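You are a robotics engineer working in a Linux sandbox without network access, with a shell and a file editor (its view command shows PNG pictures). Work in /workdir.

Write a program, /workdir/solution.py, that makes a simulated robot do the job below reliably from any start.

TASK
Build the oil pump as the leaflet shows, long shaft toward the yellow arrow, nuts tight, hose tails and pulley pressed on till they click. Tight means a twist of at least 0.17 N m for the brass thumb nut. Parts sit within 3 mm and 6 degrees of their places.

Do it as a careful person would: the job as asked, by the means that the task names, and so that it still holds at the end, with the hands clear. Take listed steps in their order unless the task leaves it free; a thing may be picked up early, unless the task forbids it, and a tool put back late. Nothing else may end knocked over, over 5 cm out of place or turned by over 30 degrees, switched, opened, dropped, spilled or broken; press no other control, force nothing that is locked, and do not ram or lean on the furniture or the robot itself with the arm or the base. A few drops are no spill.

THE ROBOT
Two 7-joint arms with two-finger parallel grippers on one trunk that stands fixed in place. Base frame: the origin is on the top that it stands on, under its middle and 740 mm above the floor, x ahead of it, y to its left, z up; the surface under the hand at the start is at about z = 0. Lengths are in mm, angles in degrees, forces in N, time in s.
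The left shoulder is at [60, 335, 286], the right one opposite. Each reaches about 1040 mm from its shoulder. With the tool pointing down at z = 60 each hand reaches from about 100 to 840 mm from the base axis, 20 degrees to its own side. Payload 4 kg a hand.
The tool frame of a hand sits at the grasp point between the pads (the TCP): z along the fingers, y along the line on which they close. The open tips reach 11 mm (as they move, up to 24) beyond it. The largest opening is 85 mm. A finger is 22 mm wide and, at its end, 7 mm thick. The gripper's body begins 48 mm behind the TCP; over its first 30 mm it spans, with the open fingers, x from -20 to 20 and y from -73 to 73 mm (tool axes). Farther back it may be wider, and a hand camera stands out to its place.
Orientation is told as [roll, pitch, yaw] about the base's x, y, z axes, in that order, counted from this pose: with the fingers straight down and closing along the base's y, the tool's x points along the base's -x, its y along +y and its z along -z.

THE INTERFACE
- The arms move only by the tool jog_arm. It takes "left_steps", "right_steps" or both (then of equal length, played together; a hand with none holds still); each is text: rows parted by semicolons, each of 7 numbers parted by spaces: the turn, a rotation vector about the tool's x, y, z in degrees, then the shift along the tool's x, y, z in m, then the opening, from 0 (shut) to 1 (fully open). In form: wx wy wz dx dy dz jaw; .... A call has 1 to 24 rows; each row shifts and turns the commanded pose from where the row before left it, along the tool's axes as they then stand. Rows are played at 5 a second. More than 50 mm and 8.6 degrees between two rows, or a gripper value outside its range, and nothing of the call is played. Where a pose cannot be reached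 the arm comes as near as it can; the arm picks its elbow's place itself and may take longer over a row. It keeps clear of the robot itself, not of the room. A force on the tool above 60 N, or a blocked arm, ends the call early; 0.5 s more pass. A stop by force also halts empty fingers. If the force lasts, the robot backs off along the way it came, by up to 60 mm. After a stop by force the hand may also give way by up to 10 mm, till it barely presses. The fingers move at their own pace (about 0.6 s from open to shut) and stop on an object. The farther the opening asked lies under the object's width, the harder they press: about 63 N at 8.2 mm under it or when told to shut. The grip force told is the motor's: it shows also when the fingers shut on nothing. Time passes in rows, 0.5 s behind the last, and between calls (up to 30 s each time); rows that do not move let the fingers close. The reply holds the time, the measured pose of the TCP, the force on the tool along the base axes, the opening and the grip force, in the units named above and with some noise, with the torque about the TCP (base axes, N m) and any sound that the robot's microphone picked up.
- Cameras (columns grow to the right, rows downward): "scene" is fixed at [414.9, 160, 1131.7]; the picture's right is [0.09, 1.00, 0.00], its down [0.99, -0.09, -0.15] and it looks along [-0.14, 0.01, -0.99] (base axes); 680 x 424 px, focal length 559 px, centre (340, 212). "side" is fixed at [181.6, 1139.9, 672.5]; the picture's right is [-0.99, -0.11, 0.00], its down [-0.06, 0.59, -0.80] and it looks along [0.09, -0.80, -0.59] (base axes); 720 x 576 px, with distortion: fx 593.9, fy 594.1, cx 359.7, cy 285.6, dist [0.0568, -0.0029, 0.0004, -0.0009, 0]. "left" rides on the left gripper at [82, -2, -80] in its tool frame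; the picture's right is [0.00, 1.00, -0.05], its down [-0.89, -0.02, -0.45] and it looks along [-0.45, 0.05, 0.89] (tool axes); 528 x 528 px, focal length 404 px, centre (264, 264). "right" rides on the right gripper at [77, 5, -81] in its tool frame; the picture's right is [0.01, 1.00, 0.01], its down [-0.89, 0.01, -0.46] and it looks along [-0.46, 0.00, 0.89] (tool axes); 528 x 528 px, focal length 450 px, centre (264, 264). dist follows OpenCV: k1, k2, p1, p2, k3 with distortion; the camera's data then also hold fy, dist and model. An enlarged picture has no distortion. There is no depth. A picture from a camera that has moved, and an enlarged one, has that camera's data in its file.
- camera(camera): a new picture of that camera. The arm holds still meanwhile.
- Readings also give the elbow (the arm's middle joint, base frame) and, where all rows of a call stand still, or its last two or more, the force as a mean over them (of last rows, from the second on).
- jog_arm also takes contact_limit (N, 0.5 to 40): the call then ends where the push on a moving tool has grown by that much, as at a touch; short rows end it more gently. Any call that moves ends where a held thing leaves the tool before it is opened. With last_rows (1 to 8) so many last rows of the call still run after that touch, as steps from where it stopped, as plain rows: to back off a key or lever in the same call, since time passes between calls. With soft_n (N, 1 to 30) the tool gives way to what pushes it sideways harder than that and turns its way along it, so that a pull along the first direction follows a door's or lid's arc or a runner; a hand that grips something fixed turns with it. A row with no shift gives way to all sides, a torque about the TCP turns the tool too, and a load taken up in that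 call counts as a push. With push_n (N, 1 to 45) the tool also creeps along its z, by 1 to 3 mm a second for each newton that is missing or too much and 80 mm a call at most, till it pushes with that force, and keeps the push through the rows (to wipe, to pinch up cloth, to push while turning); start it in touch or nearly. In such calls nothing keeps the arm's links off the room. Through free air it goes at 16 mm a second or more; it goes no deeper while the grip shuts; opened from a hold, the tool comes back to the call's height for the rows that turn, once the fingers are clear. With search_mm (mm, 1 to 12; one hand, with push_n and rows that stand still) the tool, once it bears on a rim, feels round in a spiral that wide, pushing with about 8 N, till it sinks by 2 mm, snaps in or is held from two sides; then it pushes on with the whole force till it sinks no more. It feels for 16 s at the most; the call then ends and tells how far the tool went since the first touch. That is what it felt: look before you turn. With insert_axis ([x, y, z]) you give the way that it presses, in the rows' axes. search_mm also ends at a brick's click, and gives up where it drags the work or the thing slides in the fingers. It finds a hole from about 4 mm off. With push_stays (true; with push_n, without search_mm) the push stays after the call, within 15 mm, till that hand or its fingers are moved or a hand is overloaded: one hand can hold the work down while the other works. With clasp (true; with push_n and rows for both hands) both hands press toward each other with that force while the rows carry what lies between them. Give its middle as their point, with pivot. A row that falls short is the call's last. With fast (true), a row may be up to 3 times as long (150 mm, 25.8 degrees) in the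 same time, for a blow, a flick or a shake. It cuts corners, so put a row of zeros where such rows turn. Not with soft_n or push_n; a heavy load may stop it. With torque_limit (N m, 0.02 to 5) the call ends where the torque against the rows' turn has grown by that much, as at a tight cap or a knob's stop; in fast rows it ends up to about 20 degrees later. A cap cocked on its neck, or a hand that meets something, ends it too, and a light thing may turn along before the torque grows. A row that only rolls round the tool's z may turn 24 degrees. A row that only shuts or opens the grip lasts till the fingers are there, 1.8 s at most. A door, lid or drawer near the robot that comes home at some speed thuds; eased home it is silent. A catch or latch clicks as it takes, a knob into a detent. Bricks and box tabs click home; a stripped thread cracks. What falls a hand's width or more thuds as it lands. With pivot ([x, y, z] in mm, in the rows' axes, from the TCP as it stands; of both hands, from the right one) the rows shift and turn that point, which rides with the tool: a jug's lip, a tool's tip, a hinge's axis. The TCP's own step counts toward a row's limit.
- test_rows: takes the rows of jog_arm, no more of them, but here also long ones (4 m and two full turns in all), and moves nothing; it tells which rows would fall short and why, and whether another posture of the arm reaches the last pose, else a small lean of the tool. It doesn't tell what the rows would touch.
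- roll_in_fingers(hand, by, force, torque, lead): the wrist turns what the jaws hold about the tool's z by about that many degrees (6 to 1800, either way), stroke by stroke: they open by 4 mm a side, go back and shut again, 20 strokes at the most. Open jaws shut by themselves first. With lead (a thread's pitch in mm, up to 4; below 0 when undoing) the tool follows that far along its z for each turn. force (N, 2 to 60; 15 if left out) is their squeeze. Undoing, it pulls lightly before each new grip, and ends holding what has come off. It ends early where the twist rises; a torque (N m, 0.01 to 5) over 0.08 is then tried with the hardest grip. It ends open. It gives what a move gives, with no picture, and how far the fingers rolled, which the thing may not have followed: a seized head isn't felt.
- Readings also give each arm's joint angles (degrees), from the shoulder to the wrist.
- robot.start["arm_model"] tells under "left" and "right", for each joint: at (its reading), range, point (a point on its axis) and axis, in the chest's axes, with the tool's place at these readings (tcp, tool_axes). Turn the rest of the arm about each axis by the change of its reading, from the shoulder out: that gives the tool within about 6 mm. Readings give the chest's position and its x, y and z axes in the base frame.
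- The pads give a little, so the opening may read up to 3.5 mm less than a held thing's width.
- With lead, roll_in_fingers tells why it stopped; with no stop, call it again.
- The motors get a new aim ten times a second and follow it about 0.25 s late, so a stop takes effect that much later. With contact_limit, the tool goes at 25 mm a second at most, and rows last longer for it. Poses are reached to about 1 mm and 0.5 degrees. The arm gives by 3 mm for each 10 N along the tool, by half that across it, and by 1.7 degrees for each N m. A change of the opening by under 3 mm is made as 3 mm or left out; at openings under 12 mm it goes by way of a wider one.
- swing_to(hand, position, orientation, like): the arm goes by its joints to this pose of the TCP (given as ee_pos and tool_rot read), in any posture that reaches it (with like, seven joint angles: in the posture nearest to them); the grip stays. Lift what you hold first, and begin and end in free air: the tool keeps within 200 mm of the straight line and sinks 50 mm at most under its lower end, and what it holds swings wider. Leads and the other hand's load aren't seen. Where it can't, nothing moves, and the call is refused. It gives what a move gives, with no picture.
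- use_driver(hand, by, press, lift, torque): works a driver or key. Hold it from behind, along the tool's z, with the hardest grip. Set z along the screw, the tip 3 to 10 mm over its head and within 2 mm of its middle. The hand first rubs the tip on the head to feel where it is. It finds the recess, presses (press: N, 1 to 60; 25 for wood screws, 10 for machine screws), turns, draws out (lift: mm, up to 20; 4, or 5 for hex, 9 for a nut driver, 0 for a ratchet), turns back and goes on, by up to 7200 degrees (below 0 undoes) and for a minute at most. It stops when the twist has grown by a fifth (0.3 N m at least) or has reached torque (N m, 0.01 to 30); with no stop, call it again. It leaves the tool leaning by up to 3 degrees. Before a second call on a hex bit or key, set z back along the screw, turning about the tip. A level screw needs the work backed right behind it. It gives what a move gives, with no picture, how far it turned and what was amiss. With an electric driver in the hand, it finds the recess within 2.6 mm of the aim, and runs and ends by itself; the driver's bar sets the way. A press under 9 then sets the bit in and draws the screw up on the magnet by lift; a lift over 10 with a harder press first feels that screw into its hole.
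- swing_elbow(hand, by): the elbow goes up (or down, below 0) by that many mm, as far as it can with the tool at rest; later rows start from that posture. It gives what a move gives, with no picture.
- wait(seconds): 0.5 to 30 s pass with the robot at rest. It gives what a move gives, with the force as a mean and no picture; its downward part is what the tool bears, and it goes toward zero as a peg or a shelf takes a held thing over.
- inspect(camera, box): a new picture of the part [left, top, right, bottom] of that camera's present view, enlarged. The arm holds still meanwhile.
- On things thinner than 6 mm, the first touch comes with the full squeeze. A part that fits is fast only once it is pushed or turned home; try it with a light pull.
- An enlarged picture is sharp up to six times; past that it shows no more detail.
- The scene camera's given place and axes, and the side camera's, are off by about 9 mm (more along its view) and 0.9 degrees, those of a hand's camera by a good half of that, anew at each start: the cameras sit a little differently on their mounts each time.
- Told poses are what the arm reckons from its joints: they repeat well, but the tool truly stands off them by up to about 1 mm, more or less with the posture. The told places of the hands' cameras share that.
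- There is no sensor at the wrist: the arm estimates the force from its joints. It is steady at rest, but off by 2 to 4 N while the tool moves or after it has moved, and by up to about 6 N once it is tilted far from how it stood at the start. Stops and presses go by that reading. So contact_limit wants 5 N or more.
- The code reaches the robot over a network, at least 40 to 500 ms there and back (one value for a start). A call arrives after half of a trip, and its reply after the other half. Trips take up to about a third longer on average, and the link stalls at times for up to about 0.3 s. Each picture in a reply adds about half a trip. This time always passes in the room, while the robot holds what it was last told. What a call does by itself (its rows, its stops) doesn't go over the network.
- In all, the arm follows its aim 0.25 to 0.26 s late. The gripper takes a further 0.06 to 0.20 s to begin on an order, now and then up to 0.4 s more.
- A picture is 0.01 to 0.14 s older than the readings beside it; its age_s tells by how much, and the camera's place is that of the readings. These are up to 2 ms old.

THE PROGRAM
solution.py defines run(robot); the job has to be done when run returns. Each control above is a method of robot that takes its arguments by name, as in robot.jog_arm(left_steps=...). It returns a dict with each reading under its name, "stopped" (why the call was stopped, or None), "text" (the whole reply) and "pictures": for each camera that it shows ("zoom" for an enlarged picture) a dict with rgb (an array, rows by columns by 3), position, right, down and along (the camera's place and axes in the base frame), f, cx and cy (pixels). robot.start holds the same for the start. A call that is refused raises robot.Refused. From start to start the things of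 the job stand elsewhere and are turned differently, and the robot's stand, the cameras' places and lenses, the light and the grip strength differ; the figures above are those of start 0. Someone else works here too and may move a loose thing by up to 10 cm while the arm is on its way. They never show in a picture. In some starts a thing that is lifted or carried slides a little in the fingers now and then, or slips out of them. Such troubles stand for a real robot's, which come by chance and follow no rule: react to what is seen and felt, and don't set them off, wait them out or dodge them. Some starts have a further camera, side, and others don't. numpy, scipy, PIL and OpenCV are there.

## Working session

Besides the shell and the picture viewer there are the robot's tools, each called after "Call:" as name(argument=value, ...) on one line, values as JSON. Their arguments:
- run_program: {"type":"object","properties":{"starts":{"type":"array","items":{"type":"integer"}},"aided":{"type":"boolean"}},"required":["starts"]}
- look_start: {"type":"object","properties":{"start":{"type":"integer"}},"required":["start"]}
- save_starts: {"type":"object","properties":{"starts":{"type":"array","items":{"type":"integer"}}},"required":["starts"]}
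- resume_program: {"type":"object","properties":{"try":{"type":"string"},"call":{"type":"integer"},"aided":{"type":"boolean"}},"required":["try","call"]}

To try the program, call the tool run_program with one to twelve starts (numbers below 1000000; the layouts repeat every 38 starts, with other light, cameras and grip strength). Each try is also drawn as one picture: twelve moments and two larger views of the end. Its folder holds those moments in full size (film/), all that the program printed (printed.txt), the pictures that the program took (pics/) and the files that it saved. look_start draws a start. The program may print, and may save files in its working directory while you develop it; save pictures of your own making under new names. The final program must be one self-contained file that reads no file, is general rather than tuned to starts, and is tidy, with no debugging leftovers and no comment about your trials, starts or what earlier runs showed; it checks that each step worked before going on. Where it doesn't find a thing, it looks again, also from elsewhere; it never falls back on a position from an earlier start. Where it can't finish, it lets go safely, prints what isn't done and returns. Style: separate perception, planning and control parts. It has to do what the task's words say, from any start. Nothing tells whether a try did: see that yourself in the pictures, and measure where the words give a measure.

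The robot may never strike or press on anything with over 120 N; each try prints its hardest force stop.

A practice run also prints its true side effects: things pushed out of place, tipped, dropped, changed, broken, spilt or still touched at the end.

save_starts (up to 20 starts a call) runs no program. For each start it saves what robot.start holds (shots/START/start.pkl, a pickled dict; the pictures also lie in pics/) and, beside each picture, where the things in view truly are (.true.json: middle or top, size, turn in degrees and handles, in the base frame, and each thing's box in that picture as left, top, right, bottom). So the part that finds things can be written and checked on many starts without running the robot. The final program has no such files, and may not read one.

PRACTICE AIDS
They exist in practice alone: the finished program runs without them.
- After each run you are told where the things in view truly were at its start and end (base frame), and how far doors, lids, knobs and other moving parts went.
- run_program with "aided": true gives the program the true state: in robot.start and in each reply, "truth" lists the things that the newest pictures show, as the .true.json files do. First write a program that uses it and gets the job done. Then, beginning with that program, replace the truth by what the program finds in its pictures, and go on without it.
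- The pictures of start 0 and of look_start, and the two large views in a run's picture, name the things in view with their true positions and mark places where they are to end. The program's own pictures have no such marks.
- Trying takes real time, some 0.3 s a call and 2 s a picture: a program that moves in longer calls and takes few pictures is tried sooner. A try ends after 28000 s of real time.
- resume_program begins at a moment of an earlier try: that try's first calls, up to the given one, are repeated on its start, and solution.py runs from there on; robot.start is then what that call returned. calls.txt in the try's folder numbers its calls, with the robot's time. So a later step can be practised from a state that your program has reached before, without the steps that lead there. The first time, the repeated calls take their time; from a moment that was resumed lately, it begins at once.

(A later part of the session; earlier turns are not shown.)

```bash
cd /workdir && cat src/60_arm.py src/70_cell.py dev/log.py dev/exp1.py dev/collect3.py dev/tools.py truthlib.py mont.py
```

```text
# ======================================================================================
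# Control
# ======================================================================================

class Setback(Exception):
    """A step did not work out and has to be tried anew."""


class Arm:
    """One arm with its gripper and camera."""

    def __init__(self, robot, hand):
        self.robot, self.hand = robot, hand
        self.kinematics = Kinematics(robot.start, hand)
        self._read(robot.start)
        self.jaw = WIDEST
        self.correction = np.eye(4)
        self.lens = View(robot.start["pictures"][hand])
        self.mount = inverse(self.pose) @ self.lens.told
        self.lens.usable = ~self.lens.cover([self.fingers()], 4)
        self.shunned = []         # tool poses that did not work

    def _read(self, reply):
        rotation = Rotation.from_euler("xyz", reply[f"{self.hand}_tool_rot"], degrees=True).as_matrix()
        self.pose = pose(reply[f"{self.hand}_ee_pos"], rotation @ TOOL_DOWN)
        self.joints = np.array(reply[f"{self.hand}_joint angles"], float)
        self.force = np.array(reply[f"{self.hand}_force"], float)
        self.opening = float(reply[f"{self.hand}_opening"])
        self.stopped, self.text = reply["stopped"], reply["text"]

    def call(self, control, **arguments):
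        self._read(getattr(self.robot, control)(**arguments))

    def play(self, poses, **options):
        """Moves through tool poses, one to a row.  Tells whether all rows were played."""
        for first in range(0, len(poses), 24):
            rows = []
            for a, b in itertools.pairwise([poses[first - 1] if first else self.pose] + poses[first:first + 24]):
                step = inverse(a) @ b
                numbers = (*turn_vector(step[:3, :3]), *step[:3, 3] / 1000, self.jaw / WIDEST)
                rows.append(" ".join(f"{number:.6f}" for number in numbers))
            self.call("jog_arm", **{f"{self.hand}_steps": "; ".join(rows)}, **options)
            if self.stopped:
                return False
        return True

    def move(self, goal, step=ROW_MM, **options):
        return self.play(straight(self.pose, goal, step), **options)

    def rest(self):
        self.call("wait", seconds=0.5)

    def settle(self, goal, within=0.6):
        """Works off what is left of the way to a pose in free air."""
        for _ in range(3):
            distance, angle = gap(self.pose, goal)
            if distance < within and angle < within / 2:
                break
            self.move(goal, 12)

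    def swing(self, goal):
        """Goes to a pose joint by joint, which also sets the elbow upright.  Tells whether it could."""
        angles = Rotation.from_matrix(goal[:3, :3] @ TOOL_DOWN).as_euler("xyz", degrees=True)
        try:
            self.call("swing_to", hand=self.hand, position=goal[:3, 3].round(2).tolist(),
                      orientation=angles.round(2).tolist(), like=self.kinematics.posture(goal).round(1).tolist())
        except self.robot.Refused:
            return False
        return not self.stopped

    def travel(self, goal, height, tuck=0.0):
        """Goes to a pose by way of a safe height: by rows, or by a swing if they would tip the elbow over."""
        path = transit(self.kinematics, self.joints, self.pose, goal, height, tuck)
        if not self.kinematics.keeps_elbow_up(self.joints, path):
            if self.pose[2, 3] < height - 5:
                self.move(raised(self.pose, height))
            for waypoint in swing_stages(self.kinematics, self.joints, path, height):
                if not self.swing(waypoint):
                    break
            path = transit(self.kinematics, self.joints, self.pose, goal, height)
        if self.play(path):
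            self.settle(goal, 2.0)
        return gap(self.pose, goal)[0] < 5

    def grip(self, opening):
        self.jaw = float(np.clip(opening, 0, WIDEST))
        self.play([self.pose])

    def press(self, force, rows=8, **options):
        """Pushes straight down.  Tells whether something clicked."""
        axis = [round(float(value), 5) for value in -Z @ self.pose[:3, :3]]
        self.play([self.pose] * rows, push_n=force, insert_axis=axis, **options)
        return "click" in self.text.lower()

    def fingers(self):
        return gripper(self.pose, self.opening, whole=False)

    def look(self, point=None, radius=None):
        """A new view from the hand: the whole picture, or enlarged round a point."""
        if point is None:
            return View(self.robot.camera(camera=self.hand)["pictures"][self.hand], self.correction)
        lens = self.lens.seen_from(self.pose @ self.mount @ self.correction)
        size = min(lens.usable.shape)
        half = int(np.clip(radius * lens.pixels_per_mm(point), size / 12, size / 2))
        u, v = np.clip(lens.project(point), half, size - half).astype(int).tolist()
        return self._enlarged([u - half, v - half, u + half, v + half])

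    def look_sharply(self):
        """The whole picture at twice the detail."""
        size = min(self.lens.usable.shape)
        side = size * 6 // 11
        corners = itertools.product((0, size - side), repeat=2)
        tiles = [self._enlarged([u, v, u + side, v + side]) for u, v in corners]
        return stitched(self.look(), tiles)

    def _enlarged(self, box):
        return View(self.robot.inspect(camera=self.hand, box=box)["pictures"]["zoom"], self.correction)

    def spheres(self):
        return self.kinematics.spheres(self.joints)

    def reluctance(self, tool):
        """The cost of bringing this hand to a pose: its way there, and bad experience."""
        failures = sum(d < 15 and a < 25 for d, a in (gap(tool, shunned) for shunned in self.shunned))
        return 40 * failures + abs(self.kinematics.posture(tool) - self.joints).max() / 40


class Workcell:
    """Both arms and what they know of the bench: moving about, and looking for things."""

    def __init__(self, robot):
        self.robot = robot
        self.arms = {hand: Arm(robot, hand) for hand in HANDS}
        self.scene = None
        self.last_used = None

    def other(self, arm):
        return next(other for other in self.arms.values() if other is not arm)

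    def go(self, arm, goal, above_bench=150.0):
        """Brings a hand to a pose in free air, after the other arm has made way.  Tells whether it arrived."""
        height, tuck = plan_route(self.scene, arm, goal, self.scene.bench + above_bench)
        busy = swept_spheres(arm.kinematics, transit(arm.kinematics, arm.joints, arm.pose, goal, height, tuck))
        idle = self.other(arm)
        centres, radii = idle.spheres()
        if idle is self.last_used or arm_gap((centres[COLUMN:], radii[COLUMN:]), busy) < 70:
            self.park(idle, busy)
        self.last_used = arm
        return arm.travel(goal, height, tuck)

    def park(self, arm, busy):
        goal = plan_parking(self.scene, arm, busy)
        if max(gap(arm.pose, goal)) > 10:
            arm.travel(goal, *plan_route(self.scene, arm, goal, self.scene.bench + 225))

    def without_robot(self, view, arm=None, margin=8):
        """The view with the arms, and the fingers of the hand that took it, marked as of no use."""
        for each in self.arms.values():
            centres, radii = each.spheres()
            view.hide_spheres(centres[:UPPER_ARM + 3] if each is arm else centres, radii + margin)
        if arm:
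            view.usable &= ~view.cover([arm.fingers()], margin / 2)
        return view

    def find_pump(self):
        pictures = self.robot.start["pictures"]
        views = {name: self.without_robot(View(picture), self.arms.get(name), 12) for name, picture in pictures.items()}
        evidence = [View(picture) for picture in pictures.values()]
        score, x, y, yaw = spot_pump(evidence)
        for arm, swing in itertools.product(self.arms.values(), (1, -2)):
            if score > 0.14:
                break
            rotation = turn(X * (-25 if arm.hand == "left" else 25) * swing) @ arm.pose[:3, :3]
            arm.move(pose(arm.pose[:3, 3], rotation))
            evidence.append(arm.look())
            score, x, y, yaw = spot_pump(evidence)
        if score == 0:
            raise Setback("the pump's base was not found")
        shoulders = [arm.kinematics.shoulder for arm in self.arms.values()]
        self.scene = scene = Scene(Body("base", pose((x, y, 28), turn(Z * yaw)), 0.96), stand(shoulders))
        for name in sorted(views, key=lambda name: name != "scene"):
            free = bare_bench(views[name], scene.relief.likely_bench(scene.bench))
            scene.relief.carve(views[name], free, scene.bench, 8 if name in HANDS else 20)
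        scene.relief.lower([scene.pump.middle, 0 * X] + shoulders, (150, 130, 130, 130), (0, 0, 0, 0))
        for arm in self.arms.values():
            centres, radii = arm.spheres()
            scene.relief.lower(centres, radii + 20, centres[:, 2] - radii - 20)

    def calibrate(self, arm):
        """Measures the base and the seat of this hand's camera together."""
        scene = self.scene
        poses = calibration_poses(scene, arm.kinematics)
        if arm.reluctance(poses[-1]) < arm.reluctance(poses[0]):
            poses.reverse()
        arm.jaw, views, pad_views = 30.0, [], []
        for tool in poses:
            self.go(arm, tool, 160)
            arm.rest()
            views.append(self.without_robot(arm.look(scene.pump.middle, 90), arm))
            pads = Body("pads", arm.pose, shape=pads_shape(arm.opening))
            pad_views.append((arm.look(pads.middle, 32), pads))
        base, arm.correction = max((calibrate(views, scene.pump, *pair) for pair in pad_views),
                                   key=lambda result: result[0].score)
        if base.score < 0.5:
            raise Setback("the pump's base could not be measured")
        scene.pump = base
        return views, pad_views

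    def watch(self, arm):
        """Takes a sharp view from where the hand is, and brings the scene up to date with it."""
        scene = self.scene
        arm.rest()
        view = self.without_robot(arm.look_sharply(), arm, 4)
        bare = bare_bench(view, scene.relief.likely_bench(scene.bench))
        self.digest(view, bare)
        known = view.cover([scene.pump] + scene.loose, 12) & view.usable
        scene.relief.carve(view, bare | known, scene.bench, 2)
        return view

    def search(self, centre, spread, done, most_views):
        """Looks over the bench, first near a centre, until `done()`."""
        scene, grid = self.scene, self.scene.relief.grid
        points = grid.points(scene.bench)
        interest = np.exp(-np.linalg.norm(points - centre, axis=-1) / spread)
        for _ in range(most_views):
            if done():
                break
            low = morph(scene.relief.height < 100, cv2.MORPH_DILATE, 3)
            weights = interest * np.where(low, 1.0, 0.1) * morph(scene.relief.bench, cv2.MORPH_DILATE, 8)
            target = points[np.unravel_index(ndimage.gaussian_filter(weights, 10).argmax(), grid.shape)]
            options = []
            for arm in self.arms.values():
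                merit, tool = plan_vantage(scene, arm, target, 490, points[::3, ::3].reshape(-1, 3),
                                           weights[::3, ::3].ravel())
                options.append((merit + 8 * (arm is self.last_used), arm, tool))
            _, arm, tool = max(options, key=lambda option: option[0])
            interest[np.linalg.norm(points - target, axis=-1) < 130] *= 0.4
            if tool is not None:
                arm.jaw = WIDEST
                self.go(arm, tool, 250)
                view = self.watch(arm)
                view.usable = morph(view.usable, cv2.MORPH_ERODE, 25)
                interest[view.shows(view.project(points), 60) & (unit(view.eye - points)[..., 2] > 0.65)] *= 0.08
        return done()


import pickle,time,builtins,os,traceback
from PIL import Image
np.set_printoptions(suppress=True,precision=2,linewidth=200)
_log=open('log.txt','w'); _t0=time.time(); _n=[0]
def log(*a): builtins.print('%.0f #%d'%(time.time()-_t0,_n[0]),*[round(float(x),3) if isinstance(x,(float,np.floating)) else x for x in a],file=_log,flush=True)
def snap(tag,v,bodies=(),others=()):
    im=v.rgb.copy()
    for b,col in zip(bodies,itertools.cycle([(255,0,0),(0,90,255),(255,0,255),(0,255,255)])):
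        rows=visible_edges(b,v,[o for o in list(others)+list(bodies) if o is not b])
        for u in v.project(b.world(rows[:,:3])): cv2.circle(im,(int(round(u[0]*16)),int(round(u[1]*16))),18,col,-1,cv2.LINE_AA,4)
    Image.fromarray(im).save('d%03d_%s.jpg'%(_n[0],tag.replace(' ','')),quality=88)
class Spy:
    def __init__(s,r): s.r=r; s.start=r.start; s.Refused=r.Refused; s.truth={}; s.last=None
    def __getattr__(s,name):
        f=getattr(s.r,name)
        def g(**k):
            _n[0]+=1
            try: r=f(**k)
            except Exception as e: log('REFUSED',name,str(e)[:300]); raise
            s.last=r
            if name not in('camera','inspect','wait'):
                h=k.get('hand') or ('left' if 'left_steps' in k else 'right')
                rest=[l for l in r['text'].split('\n') if l and 'joints allow' not in l and not l.startswith(('left_','right_','t:','chest'))]
                if h+'_ee_pos' in r: log('  ',name[:4],h[0],k.get(h+'_steps','').count(';')+1,{a:b for a,b in k.items() if 'steps' not in a and a not in('hand','insert_axis')} or '','t',r['t'],r[h+'_ee_pos'],r[h+'_tool_rot'],'F',r[h+'_force'],'M',r[h+'_moment'],'o',r[h+'_opening'],r[h+'_finger_force'],'q3',r[h+'_joint angles'][2],r['stopped'] or '',' | '.join(rest)[:400])
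                else: log(name,r['text'][:300])
            return r
        return g
def rel(a,b):
    d=inverse(a)@b; return np.r_[d[:3,3],turn_vector(d[:3,:3])]
def go(arm,goal,height):
    arm.travel(goal,height)
def truth_bodies(T,scene):
    out=[]
    for t in T:
        kind=[k for k,p in PARTS.items() if p.name==t['name']]
        if not kind: continue
        k=kind[0]; R=turn(Z*(t['yaw']+(180 if k=='cover' else 0)))@turn(Y*t['tilt'])
        b=Body(k,pose(t['centre'],R)@pose(-SHAPES[k].middle*scene.pump.scale),scene.pump.scale)
        low=b.skin[:,2].min()-scene.bench
        out.append(resting(b,scene.bench+(0 if low<3 else 5 if k=='dowel' else 6*b.scale)))
    return out
def run(robot):
    try: run2(Spy(robot))
    except Exception: log(traceback.format_exc())
def run2(robot):
    sc,x,y,yaw=spot_pump([View(p) for p in robot.start['pictures'].values()])
    arms={h:Arm(robot,h) for h in HANDS}
    scene=Scene(Body('base',pose([x,y,28],turn(Z,yaw)),.96),[post(0,0,60,400)]+[post(*a.kinematics.shoulder[:2],65,350) for a in arms.values()])
    def easiest(a,poses): return min(poses,key=lambda p:np.abs(a.kinematics.posture(p)-a.joints).max()+20*max(0,10-a.kinematics.margin(a.kinematics.posture(p))))
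    def park(a):
        az=heading(scene.pump.middle-a.kinematics.shoulder)+(70 if a.hand=='left' else -70)
        go(a,easiest(a,[pose(a.kinematics.shoulder+level(az)*330+Z*40,turn(Z*w)@TOOL_DOWN) for w in range(0,360,20)]),330)
    active=[None]
    def use(h):
        if active[0]!=h: park(arms['left' if h=='right' else 'right'])
        active[0]=h; return arms[h]
    pumps={}
    for h in HANDS:
        a=use(h); c=scene.pump.pose[:3,3]; az=heading(c-a.kinematics.shoulder)
        order=1 if wrap(heading(a.pose[:3,0])-az)<0 else -1
        V=[]
        for w,z,tilt,off in ((-110,150,0,0),(-40,220,20,20),(40,130,-20,0),(110,150,0,0)):
            Rs=[turn(level(az)*tilt)@turn(level(az+90)*lean)@turn(Z,az+180+w*order)@TOOL_DOWN for lean in range(-40,41,10)]
            R=min(Rs,key=lambda R:reach_cost(a.kinematics,pose(c-R[:,2]*z-R[:,0]*off,R)))
            go(a,pose(c-R[:,2]*z-R[:,0]*off,R),130); v=a.look(c+Z*10,85); v.usable=~v.cover([a.fingers()],3); V.append(v)
        pumps[h],a.correction=calibrate(V,scene.pump); scene.pump=pumps[h]
        log(h,'cal',pumps[h].pose[:3,3],heading(pumps[h].pose[:,0]),pumps[h].scale,pumps[h].score,rel(np.eye(4),a.correction))
    scene.loose=truth_bodies(robot.start['truth'],scene); log([(b.kind,b.middle) for b in scene.loose])
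    s=scene.pump.scale
    for kind,part in PARTS.items():
      for place in part.places:
        log('=====',kind,place); t=time.time()
        plans=[(plan_grasp(scene,arms,b,[scene.seat(kind,place,-6 if kind=='bush' else None)],kind=='nut'),b) for b in scene.loose if b.kind==kind]
        if not any(p[0] for p in plans): log('NO PLAN'); continue
        g,b=min([p for p in plans if p[0]],key=lambda p:p[0].cost); log('plan',g.hand,g.cost,g.opening,angle_between(g.tool[:3,2],-Z),time.time()-t)
        a=use(g.hand); a.jaw=g.opening; scene.loose.remove(b)
        scene.pump=scene.pump.at(pumps[g.hand].pose)
        go(a,g.tool@pose(-Z*(b.skin[:,2].max()-g.tool[2,3]+50)),170)
        v=a.look(b.middle,b.reach+12); m=measure_loose(b,v,[a.fingers()]+scene.bodies(),6); snap(kind+'_loose',v,[m],[a.fingers()]); log('loose',rel(b.pose,m.pose),m.score)
        tool=m.pose@inverse(b.pose)@g.tool
        a.move(tool@pose(-Z*12),15); a.move(tool,5,contact_limit=8); log('off',rel(tool,a.pose))
        a.grip(0)
        if a.opening<3: log('MISSED'); a.grip(30); continue
        v=a.look(m.middle,m.reach+4); m1=measure_loose(m,v,[a.fingers()],0); m2=measure_held(m1,v,[a.fingers()],a.pose); snap(kind+'_grip',v,[m2],[a.fingers()])
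        log('gripped',g.width,(m1.pose[:3,3]-m.pose[:3,3])@a.pose[:3,:3],m1.score,'free',(m2.pose[:3,3]-m1.pose[:3,3])@a.pose[:3,:3],turn_vector(m2.pose[:3,:3]@m1.pose[:3,:3].T)@a.pose[:3,:3],m2.score,'pinch',apply(inverse(a.pose),m1.world(part.pinches[0].point)))
        hold=inverse(a.pose)@m1.pose; free=inverse(a.pose)@m2.pose
        a.move(shifted(a.pose,Z*25),10)
        gy=heading(g.goal.pose[:,0])-heading(scene.pump.pose[:,0])
        if kind=='short gear':
            ly=heading(scene.fitted['long gear',SHAFTS[0]][:,0]); gy+=wrap(18-ly-gy,36)
        above=lambda d:shifted(scene.seat(kind,place,part.mouth,gy).pose,Z*d)@inverse(hold)
        go(a,above(12),a.pose[2,3]+100)
        held=m1.at(a.pose@hold)
        v=a.look(held.middle,held.reach+4); m3=measure_held(held,v,[a.fingers(),scene.pump],a.pose); snap(kind+'_held',v,[m3],[a.fingers()])
        log('held',(m3.pose[:3,3]-held.pose[:3,3])@a.pose[:3,:3],turn_vector(m3.pose[:3,:3]@held.pose[:3,:3].T)@a.pose[:3,:3],m3.score)
        hold=inverse(a.pose)@m3.pose
        if kind!='hose tail': hold=hold@inverse(m2.pose)@m1.pose
        v=a.look(scene.pump.world((*place,min(part.mouth,30))),50 if held.reach<60 else 100); p=measure_pump(scene.pump,v,[a.fingers(),m3]); snap(kind+'_pump',v,[p,m3],[a.fingers()])
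        log('pump',(p.pose[:3,3]-scene.pump.pose[:3,3])@a.pose[:3,:3],p.score); scene.pump=p
        a.move(above(3),5); log('off',rel(above(3),a.pose))
        depth=(part.mouth-(-6 if kind=='bush' else part.home))*s
        def height(): return scene.pump.local((a.pose@hold)[:3,3])
        if kind=='nut':
            a.play(straight(a.pose,above(1),5)+straight(above(1),above(-depth),2),contact_limit=6); log('touch',height())
            a.call('roll_in_fingers',hand=a.hand,by=720,lead=1.0,torque=0.25); log('rolled',height())
            v=a.look(scene.pump.world((*place,40)),25); snap('nut_roll',v,[m1.at(a.pose@hold),scene.pump],[a.fingers()])
            for i in range(3):
                a.call('roll_in_fingers',hand=a.hand,by=1800,lead=1.0,torque=0.25); log('rolled',height())
                v=a.look(scene.pump.world((*place,40)),25); snap('nut_roll',v,[m1.at(a.pose@hold),scene.pump],[a.fingers()])
                log([(t['centre'],t['yaw']) for t in robot.last.get('truth',[]) if t['name']==part.name])
                if 'twist' in a.text: break
        else:
            a.play(straight(a.pose,above(1),5)+straight(above(1),above(-depth),3),contact_limit=10); log('touch',height())
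            if kind in('hose tail','pulley'):
                a.press(42,rows=12); log('pressed',height())
            elif a.pose[2,3]>above(-depth)[2,3]+1.5:
                a.press(20,search_mm=3); log('searched',height())
        a.grip(g.width+8)
        a.move(shifted(a.pose,Z*45),15)
        seat=scene.seat(kind,place,None,gy)
        v=a.look(seat.middle,seat.reach+15); f=refit(seat,[v],(.1,.1,3,.02,.02,3),(2.5,1.5,.8,.4),[a.fingers(),scene.pump.at(shifted(scene.pump.pose,-Z))]); snap(kind+'_seat',v,[f],[a.fingers(),scene.pump.at(shifted(scene.pump.pose,-Z))])
        log('seat',scene.pump.local(f.pose[:3,3]),f.score,[(scene.pump.local(t['centre'])-SHAPES[kind].middle,t['tilt']) for t in robot.last.get('truth',[]) if t['name']==part.name])
        scene.build_in(kind,place,f)
    park(a)
def pack(v): return dict(rgb=cv2.imencode('.png',v.rgb)[1],f=v.f,centre=v.centre,told=v.told,pose=v.pose,usable=np.packbits(v.usable))
def run(robot):
    try:
        robot=Spy(robot); c=Workcell(robot); c.find_pump(); D=dict(views=[],cal={},rough=c.scene.pump.pose)
        for a in sorted(c.arms.values(),key=lambda a:np.linalg.norm(a.pose[:3,3]-c.scene.pump.middle)):
            try:
                V,P=c.calibrate(a); p=c.scene.pump; log('cal',a.hand,p.pose[:3,3],heading(p.pose[:,0]),p.scale,p.score,c.scene.bench,a.correction[:3,3])
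            except Setback: log('CAL FAILED',a.hand)
        def digest(v,bare): D['views'].append(pack(v)); log('view',c.last_used.hand,v.eye)
        c.digest=digest
        c.search(c.scene.pump.middle,500,lambda:False,7)
        D['pump']=(c.scene.pump.pose,c.scene.pump.scale); D['height']=c.scene.relief.height
        pickle.dump(D,open('data.pkl','wb'))
    except Exception: log(traceback.format_exc())
import pickle,glob,sys,time
sys.path.insert(0,'/workdir')
from mont import mont
from core import *
import copy
np.set_printoptions(suppress=True,linewidth=200)
def moved(v,p):
    w=copy.copy(v); w.pose=p; return w
def draw(v,bodies,others=(),im=None,col=(255,0,0),up=1):
    im=cv2.resize(v.rgb,None,fx=up,fy=up,interpolation=cv2.INTER_CUBIC) if im is None else im
    for b in bodies:
        rows=visible_edges(b,v,[o for o in others if o is not b])
        for u in (v.project(b.world(rows[:,:3]))+.5)*up-.5: cv2.circle(im,(int(round(u[0]*16)),int(round(u[1]*16))),14,col,-1,cv2.LINE_AA,4)
    return im
def all_rows(shape,eye):
    h=shape.hides; shape.hides=lambda p,e,g=0:np.zeros(len(p),bool)
    r=shape.outline(eye); shape.hides=h
    return r
def fit_dims(build,dims,pairs,pose_spread,reaches,sig=1.5,shared=None,quiet=False):
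    """dims: dict; pairs: [(body,view)], each with own camera nudge (about the body)"""
    names=list(dims); d=np.array([dims[n] for n in names],float); d0=d.copy(); pairs=list(pairs); nd=len(d)
    acc=np.zeros((len(pairs),6)); ps=np.array(pose_spread,float)
    for reach in reaches:
        sh=build(**dict(zip(names,d))); shs=[build(**dict(zip(names,d+1e-4*e))) for e in np.eye(nd)]
        Js=[];O=[];M=[]
        for i,(b,v) in enumerate(pairs):
            b=Body(b.kind,b.pose,b.scale,0,sh); pairs[i]=(b,v)
            eye=b.local(v.eye); rows=all_rows(sh,eye); ok=~sh.hides(rows[:,:3],eye)&v.shows(v.project(b.world(rows[:,:3])),3)
            px,n=edge_pixels(b,v,rows[ok]); span=max(2,reach*v.pixels_per_mm(b.middle))
            o,s=edges_across(v,px,n,span); J=np.zeros((len(px),nd+6*len(pairs)))
            for k in range(nd):
                r2=all_rows(shs[k],eye)
                if len(r2)==len(rows): J[:,k]=((v.project(b.world(r2[ok,:3]))-px)*n).sum(1)/1e-4*sig
            for k in range(6): J[:,nd+6*i+k]=((v.project(b.at(b.pose@nudge(np.eye(6)[k]*1e-3)).world(rows[ok,:3]))-px)*n).sum(1)/1e-3*ps[k]
            Js.append(J/span);O.append(o/span);M.append(clarity(s)*np.sqrt(s/(s[:,:1]+1e-6)))
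        J=np.vstack(Js);O=np.vstack(O);M=np.vstack(M);ch=np.zeros(J.shape[1])
        for w in (.7,.55,.45,.35,.3,.25):
            W=M/(1+((O-(J@ch)[:,None])/w)**2)**2;p=W.argmax(1)[:,None];W=np.take_along_axis(W,p,1)[:,0]/(2*w)**2;T=np.take_along_axis(O,p,1)[:,0]
            ch=np.linalg.solve(J.T*W@J+np.eye(len(ch)),J.T@(W*T)-np.r_[(d-d0)/sig,(acc/ps).ravel()])
        d=d+ch[:nd]*sig; c=ch[nd:].reshape(-1,6)*ps; acc+=c
        sh=build(**dict(zip(names,d)))
        pairs=[(Body(b.kind,b.pose@nudge(x),b.scale,0,sh),v) for (b,v),x in zip(pairs,c)]
    if not quiet: print({n:round(float(x),2) for n,x in zip(names,d)},np.round([edge_support(b,v)[0] for b,v in pairs],2))
    return dict(zip(names,d)),pairs
import json,glob,pickle
def things(s):
    out=[]
    for f in sorted(glob.glob(f'/workdir/shots/{s}/pics/*.true.json')):
        for t in json.load(open(f))['things']:
            if not any(o['name']==t['name'] and o.get('centre')==t.get('centre') for o in out): out.append(t)
    return sorted(out,key=lambda t:t['name'])
def start(s): return pickle.load(open(f'/workdir/shots/{s}/start.pkl','rb'))
import sys
from PIL import Image
def mont(files,out,cols=3,size=None):
    ims=[Image.open(f).convert('RGB') if isinstance(f,str) else Image.fromarray(f) for f in files]
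    if size: ims=[i.resize((size,int(size*i.height/i.width)),Image.LANCZOS) for i in ims]
    w=max(i.width for i in ims);h=max(i.height for i in ims)
    W=Image.new('RGB',(w*min(cols,len(ims)),h*((len(ims)+cols-1)//cols)))
    for k,i in enumerate(ims): W.paste(i,((k%cols)*w,(k//cols)*h))
    W.save(out)
if __name__=='__main__':
    mont(sys.argv[4:],sys.argv[1],int(sys.argv[2]),int(sys.argv[3]))
```

```bash
cd /workdir && ls runs runs/010_start36 runs/009_start0 | head -120; python3 mont.py v/a.png 2 700 start0/pics/000_scene.png start0/pics/000_side.png start0/pics/000_right.png start0/pics/000_left.png; cat runs/010_start18/log.txt | cut -c1-260 | head -80
```

```text
runs:
003_start0
004_start0
005_start0
006_start24
006_start3
006_start34
007_start0
008_start0
009_start0
009_start10
010_start18
010_start36

runs/009_start0:
calls.txt
d032_bush_loose.jpg
d036_bush_grip.jpg
d041_bush_held.jpg
d042_bush_pump.jpg
d047_bush_seat.jpg
d051_bush_loose.jpg
d055_bush_grip.jpg
d060_bush_held.jpg
d061_bush_pump.jpg
d066_bush_seat.jpg
d068_dowel_loose.jpg
d072_dowel_grip.jpg
d075_dowel_held.jpg
d076_dowel_pump.jpg
d082_dowel_seat.jpg
d088_dowel_loose.jpg
d092_dowel_grip.jpg
d097_dowel_held.jpg
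d098_dowel_pump.jpg
d104_dowel_seat.jpg
d109_case_loose.jpg
d113_case_grip.jpg
d116_case_held.jpg
d117_case_pump.jpg
d123_case_seat.jpg
d126_longgear_loose.jpg
d130_longgear_grip.jpg
d135_longgear_held.jpg
d136_longgear_pump.jpg
d141_longgear_seat.jpg
d143_shortgear_loose.jpg
d147_shortgear_grip.jpg
d150_shortgear_held.jpg
d151_shortgear_pump.jpg
d156_shortgear_seat.jpg
d161_cover_loose.jpg
d165_cover_grip.jpg
d168_cover_held.jpg
d169_cover_pump.jpg
d175_cover_seat.jpg
d180_nut_loose.jpg
d184_nut_grip.jpg
d187_nut_held.jpg
d188_nut_pump.jpg
d192_nut_roll.jpg
d194_nut_roll.jpg
d196_nut_roll.jpg
d199_nut_seat.jpg
d203_nut_loose.jpg
d207_nut_grip.jpg
d210_nut_held.jpg
d211_nut_pump.jpg
d215_nut_roll.jpg
d217_nut_roll.jpg
d219_nut_roll.jpg
d222_nut_seat.jpg
d226_nut_loose.jpg
d230_nut_grip.jpg
d233_nut_held.jpg
d234_nut_pump.jpg
d238_nut_roll.jpg
d240_nut_roll.jpg
d242_nut_roll.jpg
d245_nut_seat.jpg
d249_nut_loose.jpg
d253_nut_grip.jpg
d256_nut_held.jpg
d257_nut_pump.jpg
d261_nut_roll.jpg
d263_nut_roll.jpg
d265_nut_roll.jpg
d268_nut_seat.jpg
d273_hosetail_loose.jpg
d277_hosetail_grip.jpg
d280_hosetail_held.jpg
d281_hosetail_pump.jpg
d287_hosetail_seat.jpg
d290_pulley_loose.jpg
d294_pulley_grip.jpg
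d299_pulley_held.jpg
d300_pulley_pump.jpg
d306_pulley_seat.jpg
film
film.png
log.txt
pics
printed.txt
solution.py

runs/010_start36:
calls.txt
data.pkl
film
film.png
log.txt
pics
printed.txt
solution.py
5 #1    jog_ l 5  t 3.4 [474.7, -60.1, 167.9] [0.2, 0.1, 31.9] F [1.6, 0.8, 0.4] M [-0.3, 0.28, 0.12] o 30.4 0.0 q3 -7.2  
9 #5    jog_ l 14  t 8.1 [475.0, -60.5, 217.5] [0.2, 0.3, 136.7] F [0.0, 0.8, -1.0] M [-0.19, 0.14, -0.15] o 30.4 0.1 q3 19.3  
17 #9    swin l 1 {'position': [475.0, -60.0, 168.0], 'orientation': [0.0, 0.0, -118.22], 'like': [43.1, 41.7, 0.0, 71.3, -0.0, 67.0, -104.9]} t 15.8 [475.3, -60.3, 167.8] [0.1, 0.0, -118.3] F [1.4, 0.1, -0.5] M [-0.28, 0.3, 0.07] o 30.4 0.1 q3 1.4  
18 #10    jog_ l 2  t 16.8 [474.7, -59.4, 167.5] [0.1, 0.0, -118.3] F [1.0, 0.1, 0.0] M [-0.29, 0.2, 0.03] o 30.4 0.1 q3 1.4  
22 #13 cal left [475.4  -69.31  21.32] 173.644 0.945 0.883 -9.862 [-7.62 -1.1  -2.31]
24 #14    jog_ l 2  t 21.1 [474.9, -59.9, 215.5] [0.2, 0.0, -118.3] F [0.1, 0.1, -1.1] M [-0.15, -0.07, 0.07] o 30.4 0.2 q3 1.7  
28 #15    swin l 1 {'position': [-84.93, 78.84, 370.0], 'orientation': [0.0, -0.0, 140.0], 'like': [119.8, -3.2, 0.0, 98.0, -0.0, 85.2, -79.8]} t 25.5 [-84.3, 78.8, 369.7] [-0.1, -0.2, 140.0] F [0.6, -0.2, 0.0] M [-0.19, 0.07, 0.11] o 30.4 0.1 q3 -4.7  
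29 #16    jog_ l 2  t 26.4 [-85.7, 78.5, 369.8] [0.2, 0.3, 140.1] F [0.7, 0.2, -0.3] M [-0.21, 0.07, 0.12] o 30.4 0.2 q3 -5.0  
33 #17    swin r 1 {'position': [479.92, -200.72, 229.02], 'orientation': [-0.0, 0.0, -24.69], 'like': [17.0, 21.9, 0.0, 94.1, -0.0, 64.0, 138.3]} t 31.6 [480.2, -200.5, 229.1] [0.0, 0.3, -24.6] F [0.6, -2.1, -0.4] M [0.23, -0.09, 0.03] o 85.3 0.1 q3 1.7  
36 #18    swin r 1 {'position': [475.4, -69.31, 161.32], 'orientation': [-0.0, 0.0, -42.89], 'like': [32.0, 32.5, 0.0, 90.2, 0.0, 57.3, 105.1]} t 34.1 [475.7, -68.8, 160.8] [-0.2, -0.1, -42.6] F [0.4, -2.3, 0.1] M [0.23, -0.11, 0.05] o 85.3 0.1 q3 0.7  
37 #19    jog_ r 2  t 35.6 [475.5, -70.0, 162.0] [0.1, 0.4, -43.0] F [0.4, -0.5, -1.6] M [0.04, -0.05, 0.01] o 30.7 0.2 q3 0.5  
44 #23    swin r 1 {'position': [475.4, -69.31, 211.32], 'orientation': [0.0, 0.0, -147.89], 'like': [32.0, 29.2, 0.0, 85.7, 0.0, 65.1, 0.1]} t 43.0 [475.4, -69.3, 211.8] [-0.2, 0.2, -147.8] F [0.6, -0.8, -0.8] M [0.01, -0.09, -0.02] o 30.7 0.2 q3 0.6  
45 #24    jog_ r 2  t 44.0 [475.3, -69.2, 210.9] [0.2, -0.4, -147.8] F [1.7, 0.4, 0.4] M [-0.21, 0.09, -0.03] o 30.7 0.0 q3 0.7  
52 #28    swin r 1 {'position': [475.4, -69.31, 161.32], 'orientation': [-0.0, -0.0, 107.11], 'like': [32.0, 32.5, 0.0, 90.2, -0.0, 57.3, -104.9]} t 51.3 [475.9, -69.4, 161.0] [0.1, -0.1, 107.2] F [1.1, -0.4, -0.2] M [0.03, -0.07, -0.06] o 30.7 0.1 q3 1.7  
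53 #29    jog_ r 2  t 52.2 [475.6, -69.4, 161.9] [0.1, -0.1, 107.2] F [0.9, -0.8, -0.8] M [0.17, -0.06, -0.07] o 30.7 0.1 q3 1.7  
57 #32 cal right [475.44 -69.13  23.74] 173.675 0.942 0.917 -7.339 [-0.73  1.62  8.01]
60 #33    jog_ r 8  t 57.6 [419.2, -59.3, 387.3] [3.7, 17.7, 150.2] F [1.4, -0.2, -1.2] M [0.01, -0.09, -0.08] o 84.8 0.0 q3 -4.3  
61 #34    jog_ r 1  t 58.4 [422.2, -59.2, 388.2] [3.7, 17.0, 150.1] F [1.2, -0.8, 0.0] M [0.13, -0.05, -0.05] o 84.8 0.0 q3 -4.2  
65 #40 view right [468.93 -78.1  474.92]
68 #41    jog_ r 9  t 63.6 [666.1, -295.2, 374.1] [-10.0, 2.7, 87.4] F [0.9, 0.0, 0.8] M [0.12, -0.04, 0.06] o 84.8 0.1 q3 11.0  
72 #47 view right [ 652.92 -364.28  446.34]
76 #48    jog_ r 11  t 69.4 [226.2, -338.2, 369.4] [23.1, 11.2, 64.7] F [0.3, -0.1, 1.3] M [-0.09, -0.21, -0.04] o 84.8 0.1 q3 12.3  
80 #54 view right [ 227.92 -404.88  444.94]
84 #55    swin l 1 {'position': [218.41, 86.8, 369.91], 'orientation': [-0.02, 0.17, 161.09], 'like': [56.8, -3.2, 0.0, 98.1, 0.1, 85.0, -37.9]} t 76.1 [218.7, 87.0, 369.5] [0.0, 0.1, 161.0] F [0.0, -0.3, -0.5] M [-0.11, 0.05, -0.01] o 30.4 0.1 q3 3.9  
87 #56    swin l 1 {'position': [350.07, 329.99, 370.0], 'orientation': [0.0, 0.0, 180.0], 'like': [-0.2, -3.2, 0.0, 98.0, 0.0, 85.2, 0.2]} t 79.3 [349.8, 330.1, 369.7] [0.1, 0.0, 179.9] F [1.3, -0.8, 0.4] M [-0.13, 0.02, -0.18] o 30.4 0.1 q3 4.2  
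88 #57    jog_ l 2  t 80.3 [350.1, 329.8, 369.5] [0.0, 0.0, 179.9] F [0.9, -0.7, 0.5] M [-0.12, -0.04, -0.18] o 30.4 0.0 q3 4.2  
93 #58    swin r 1 {'position': [156.64, 227.56, 387.59], 'orientation': [3.77, 17.26, -89.84], 'like': [80.5, 22.1, 0.0, 66.7, 0.9, 73.6, 8.9]} t 87.3 [156.6, 227.7, 388.4] [3.7, 17.2, -90.0] F [0.7, -0.8, 0.5] M [0.14, -0.09, 0.13] o 84.8 0.0 q3 -4.0  
94 #59    jog_ r 2  t 88.2 [156.8, 228.0, 387.1] [3.7, 17.2, -89.5] F [0.8, -0.3, 0.1] M [0.05, 0.02, 0.08] o 84.8 0.2 q3 -4.2  
98 #65 view right [149.57 277.67 474.2 ]
99 #66 REFUSED swing_to it found no way there; nothing moved
104 #67    jog_ l 23  t 97.3 [239.9, 101.9, 370.3] [0.0, -0.3, 88.9] F [0.8, -0.6, 0.1] M [-0.05, -0.02, 0.01] o 30.4 0.1 q3 66.3  left hand out of reach, approached as far as the arm can: row 12 (row 12: the arm would meet the other arm; short by 24.0 mm and 
105 #68    jog_ l 22  t 98.0 [240.0, 102.1, 369.9] [0.0, -0.3, 89.0] F [1.2, -0.2, 0.0] M [-0.08, 0.04, 0.0] o 30.4 0.1 q3 66.3  left hand out of reach, approached as far as the arm can: row 1 (row 1: the arm would meet the other arm; short by 12.0 mm and 4.0 
106 #69    jog_ l 22  t 98.8 [240.0, 102.1, 369.9] [0.0, -0.3, 89.0] F [1.3, -0.3, -0.1] M [-0.08, 0.06, 0.0] o 30.4 0.0 q3 66.3  left hand out of reach, approached as far as the arm can: row 1 (row 1: the arm would meet the other arm; short by 12.0 mm and 4.0
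107 #70    jog_ l 22  t 99.6 [240.0, 102.1, 369.9] [0.0, -0.3, 89.0] F [1.2, -0.2, -0.2] M [-0.1, 0.05, 0.0] o 30.4 0.0 q3 66.3  left hand out of reach, approached as far as the arm can: row 1 (row 1: the arm would meet the other arm; short by 12.0 mm and 4.0 
108 #71    jog_ r 16  t 100.4 [156.9, 228.0, 387.1] [3.7, 17.2, -89.5] F [1.0, -0.3, 0.0] M [0.06, 0.05, 0.1] o 84.8 0.1 q3 -4.2  right hand out of reach, approached as far as the arm can: row 1 (row 1: the arm would meet the other arm; short by 44.0 mm and 3.
108 #72    jog_ r 24  t 101.2 [156.9, 228.0, 387.2] [3.7, 17.2, -89.5] F [0.9, -0.4, 0.0] M [0.06, 0.04, 0.08] o 84.8 0.1 q3 -4.2  right hand out of reach, approached as far as the arm can: row 1 (row 1: the arm would meet the other arm; short by 12.0 mm and 1
109 #73    jog_ r 24  t 101.9 [156.9, 228.0, 387.1] [3.7, 17.2, -89.5] F [0.9, -0.4, 0.0] M [0.06, 0.03, 0.1] o 84.8 0.0 q3 -4.2  right hand out of reach, approached as far as the arm can: row 1 (row 1: the arm would meet the other arm; short by 12.0 mm and 1.
110 #74    jog_ r 6  t 102.7 [156.9, 228.0, 387.2] [3.7, 17.2, -89.5] F [0.9, -0.3, 0.1] M [0.05, 0.04, 0.09] o 84.8 0.1 q3 -4.2  right hand out of reach, approached as far as the arm can: row 1 (row 1: the arm would meet the other arm; short by 12.0 mm and 1.
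111 #75    jog_ r 24  t 103.5 [156.9, 228.0, 387.1] [3.7, 17.2, -89.5] F [1.0, -0.3, 0.0] M [0.05, 0.05, 0.09] o 84.8 0.0 q3 -4.2  right hand out of reach, approached as far as the arm can: row 1 (row 1: the arm would meet the other arm; short by 12.0 mm and 1
112 #76    jog_ r 24  t 104.3 [156.9, 228.0, 387.2] [3.7, 17.2, -89.5] F [0.9, -0.4, 0.0] M [0.07, 0.04, 0.08] o 84.8 0.1 q3 -4.2  right hand out of reach, approached as far as the arm can: row 1 (row 1: the arm would meet the other arm; short by 12.0 mm and 1
112 #77    jog_ r 6  t 105.0 [156.9, 228.0, 387.2] [3.7, 17.2, -89.5] F [0.9, -0.4, 0.0] M [0.05, 0.04, 0.09] o 84.8 0.1 q3 -4.2  right hand out of reach, approached as far as the arm can: row 1 (row 1: the arm would meet the other arm; short by 12.0 mm and 1.
113 #78    jog_ r 24  t 105.8 [156.9, 228.0, 387.1] [3.7, 17.2, -89.5] F [0.9, -0.3, 0.0] M [0.05, 0.05, 0.09] o 84.8 0.0 q3 -4.2  right hand out of reach, approached as far as the arm can: row 1 (row 1: the arm would meet the other arm; short by 12.0 mm and 1
114 #79    jog_ r 24  t 106.6 [156.9, 228.0, 387.2] [3.7, 17.2, -89.5] F [1.0, -0.4, 0.0] M [0.06, 0.04, 0.09] o 84.8 0.1 q3 -4.2  right hand out of reach, approached as far as the arm can: row 1 (row 1: the arm would meet the other arm; short by 12.0 mm and 1
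114 #80    jog_ r 6  t 107.4 [156.9, 228.0, 387.1] [3.7, 17.2, -89.5] F [1.0, -0.3, 0.0] M [0.06, 0.05, 0.08] o 84.8 0.0 q3 -4.2  right hand out of reach, approached as far as the arm can: row 1 (row 1: the arm would meet the other arm; short by 12.0 mm and 1.
118 #86 view right [149.57 277.67 474.2 ]
120 #87 REFUSED swing_to it found no way there; nothing moved
121 #88    jog_ l 14  t 111.1 [240.0, 102.1, 369.9] [0.0, -0.3, 89.0] F [1.2, -0.2, 0.0] M [-0.09, 0.04, -0.01] o 30.4 0.1 q3 66.3  left hand out of reach, approached as far as the arm can: row 1 (row 1: the arm would meet the other arm; short by 26.0 mm and 8
121 #89    jog_ l 24  t 111.9 [240.0, 102.1, 369.9] [0.0, -0.3, 89.0] F [1.1, -0.2, -0.2] M [-0.09, 0.03, -0.01] o 30.4 0.1 q3 66.3  left hand out of reach, approached as far as the arm can: row 1 (row 1: the arm would meet the other arm; short by 12.0 mm and 
123 #90    jog_ l 4  t 113.8 [245.8, 56.1, 370.0] [0.1, -0.1, 73.5] F [0.9, 0.7, 1.0] M [-0.28, 0.07, -0.09] o 30.4 0.0 q3 81.5  
124 #91    jog_ l 24  t 115.3 [220.7, 57.7, 369.1] [0.0, 0.0, 66.5] F [1.0, 0.7, 1.6] M [-0.27, 0.26, -0.15] o 30.4 0.0 q3 71.5  left hand out of reach, approached as far as the arm can: row 3 (row 3: the arm would meet the other arm; short by 10.0 mm and 3.0 
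125 #92    jog_ l 4  t 116.1 [220.9, 57.7, 369.2] [0.0, 0.0, 66.6] F [1.2, 0.6, 1.7] M [-0.27, 0.28, -0.15] o 30.4 0.0 q3 71.5  left hand out of reach, approached as far as the arm can: row 1 (row 1: the arm would meet the other arm; short by 12.0 mm and 3.0 d
126 #93    jog_ l 24  t 117.0 [220.9, 57.7, 369.2] [0.0, 0.0, 66.6] F [0.9, 0.7, 1.8] M [-0.27, 0.24, -0.16] o 30.4 0.2 q3 71.5  left hand out of reach, approached as far as the arm can: row 1 (row 1: the arm would meet the other arm; short by 12.0 mm and 3.0 
127 #94    jog_ l 2  t 117.8 [218.5, 50.5, 369.3] [0.0, 0.0, 64.2] F [0.2, 0.7, 0.3] M [-0.24, 0.15, -0.15] o 30.4 0.0 q3 72.9  left hand out of reach, approached as far as the arm can: row 1 (row 1: the arm would meet the other arm; short by 4.0 mm and 1.0 de
128 #95    jog_ r 20  t 118.5 [156.9, 228.0, 387.1] [3.7, 17.2, -89.5] F [1.0, -0.3, 0.0] M [0.06, 0.04, 0.08] o 84.8 0.0 q3 -4.2  right hand out of reach, approached as far as the arm can: row 1 (row 1: the arm would meet the other arm; short by 44.0 mm and 3
129 #96    jog_ r 24  t 119.3 [156.9, 228.0, 387.2] [3.7, 17.2, -89.5] F [1.0, -0.3, 0.0] M [0.06, 0.04, 0.07] o 84.8 0.2 q3 -4.2  right hand out of reach, approached as far as the arm can: row 1 (row 1: the arm would meet the other arm; short by 12.0 mm and 1
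129 #97    jog_ r 24  t 120.1 [156.8, 228.0, 387.1] [3.7, 17.2, -89.5] F [0.9, -0.3, 0.0] M [0.05, 0.04, 0.07] o 84.8 0.1 q3 -4.2  right hand out of reach, approached as far as the arm can: row 1 (row 1: the arm would meet the other arm; short by 12.0 mm and 1
130 #98    jog_ r 22  t 120.9 [156.8, 228.0, 387.2] [3.7, 17.2, -89.5] F [0.9, -0.4, 0.1] M [0.06, 0.04, 0.07] o 84.8 0.0 q3 -4.2  right hand out of reach, approached as far as the arm can: row 1 (row 1: the arm would meet the other arm; short by 12.0 mm and 1
131 #99    jog_ r 24  t 121.7 [156.9, 228.0, 387.2] [3.7, 17.2, -89.5] F [1.0, -0.3, 0.0] M [0.05, 0.05, 0.09] o 84.8 0.0 q3 -4.2  right hand out of reach, approached as far as the arm can: row 1 (row 1: the arm would meet the other arm; short by 12.0 mm and 1
132 #100    jog_ r 24  t 122.4 [156.8, 228.0, 387.2] [3.7, 17.2, -89.5] F [0.9, -0.3, 0.0] M [0.05, 0.03, 0.08] o 84.8 0.2 q3 -4.2  right hand out of reach, approached as far as the arm can: row 1 (row 1: the arm would meet the other arm; short by 12.0 mm and 
132 #101    jog_ r 22  t 123.2 [156.8, 228.0, 387.2] [3.7, 17.2, -89.5] F [1.0, -0.3, 0.1] M [0.06, 0.05, 0.09] o 84.8 0.2 q3 -4.2  right hand out of reach, approached as far as the arm can: row 1 (row 1: the arm would meet the other arm; short by 12.0 mm and 
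133 #102    jog_ r 24  t 124.0 [156.9, 228.0, 387.2] [3.7, 17.2, -89.5] F [1.0, -0.3, 0.0] M [0.06, 0.04, 0.07] o 84.8 0.1 q3 -4.2  right hand out of reach, approached as far as the arm can: row 1 (row 1: the arm would meet the other arm; short by 12.0 mm and 
134 #103    jog_ r 24  t 124.8 [156.9, 228.0, 387.2] [3.7, 17.2, -89.5] F [0.9, -0.3, 0.1] M [0.05, 0.03, 0.08] o 84.8 0.1 q3 -4.2  right hand out of reach, approached as far as the arm can: row 1 (row 1: the arm would meet the other arm; short by 12.0 mm and 
135 #104    jog_ r 22  t 125.5 [156.8, 228.0, 387.2] [3.7, 17.2, -89.5] F [0.9, -0.3, 0.1] M [0.06, 0.04, 0.08] o 84.8 0.0 q3 -4.2  right hand out of reach, approached as far as the arm can: row 1 (row 1: the arm would meet the other arm; short by 12.0 mm and 
138 #110 view right [149.57 277.67 474.2 ]
140 #111 REFUSED swing_to it found no way there; nothing moved
141 #112    jog_ l 11  t 129.4 [218.6, 50.7, 369.3] [0.0, 0.0, 64.3] F [0.2, 0.8, 0.2] M [-0.26, 0.15, -0.15] o 30.4 0.0 q3 72.8  left hand out of reach, approached as far as the arm can: row 1 (row 1: the arm would meet the other arm; short by 32.0 mm and 8.0
142 #113    jog_ l 24  t 130.2 [218.6, 50.7, 369.3] [0.0, 0.0, 64.3] F [0.1, 0.8, 0.3] M [-0.26, 0.14, -0.15] o 30.4 0.1 q3 72.8  left hand out of reach, approached as far as the arm can: row 1 (row 1: the arm would meet the other arm; short by 12.0 mm and 3.0
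142 #114    jog_ l 2  t 130.9 [218.6, 50.7, 369.3] [0.0, 0.0, 64.3] F [0.1, 0.8, 0.4] M [-0.26, 0.15, -0.15] o 30.4 0.1 q3 72.8  left hand out of reach, approached as far as the arm can: row 1 (row 1: the arm would meet the other arm; short by 12.0 mm and 3.0 
143 #115    jog_ l 24  t 131.7 [218.6, 50.7, 369.3] [0.0, 0.0, 64.3] F [0.1, 0.6, 0.3] M [-0.24, 0.15, -0.14] o 30.4 0.0 q3 72.8  left hand out of reach, approached as far as the arm can: row 1 (row 1: the arm would meet the other arm; short by 12.0 mm and 3.0
144 #116    jog_ l 2  t 132.5 [218.6, 50.7, 369.3] [0.0, 0.0, 64.3] F [0.1, 0.9, 0.2] M [-0.27, 0.14, -0.14] o 30.4 0.0 q3 72.8  left hand out of reach, approached as far as the arm can: row 1 (row 1: the arm would meet the other arm; short by 12.0 mm and 3.0 
145 #117    jog_ l 24  t 133.3 [218.6, 50.7, 369.3] [0.0, 0.0, 64.3] F [0.1, 0.8, 0.2] M [-0.26, 0.14, -0.14] o 30.4 0.0 q3 72.8  left hand out of reach, approached as far as the arm can: row 1 (row 1: the arm would meet the other arm; short by 12.0 mm and 3.0
145 #118    jog_ l 2  t 134.1 [218.6, 50.7, 369.3] [0.0, 0.0, 64.3] F [0.1, 0.9, 0.2] M [-0.27, 0.14, -0.14] o 30.4 0.1 q3 72.8  left hand out of reach, approached as far as the arm can: row 1 (row 1: the arm would meet the other arm; short by 12.0 mm and 3.0 
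153 #119    swin r 1 {'position': [418.03, -367.91, 387.59], 'orientation': [3.77, 17.26, 120.16], 'like': [8.7, 2.8, 0.0, 91.5, 17.6, 83.2, -70.8]} t 144.0 [418.1, -368.2, 387.0] [3.9, 17.2, 120.2] F [1.6, -0.4, 0.1] M [0.05, 0.03, 0.02] o 84.8 0.1 q3 -4.0  
154 #120    jog_ r 2  t 145.0 [417.7, -367.0, 388.4] [3.8, 17.2, 120.3] F [1.5, -1.0, 0.6] M [0.13, 0.02, 0.0] o 84.8 0.0 q3 -4.1  
158 #126 view right [ 449.11 -406.31  475.41]
```

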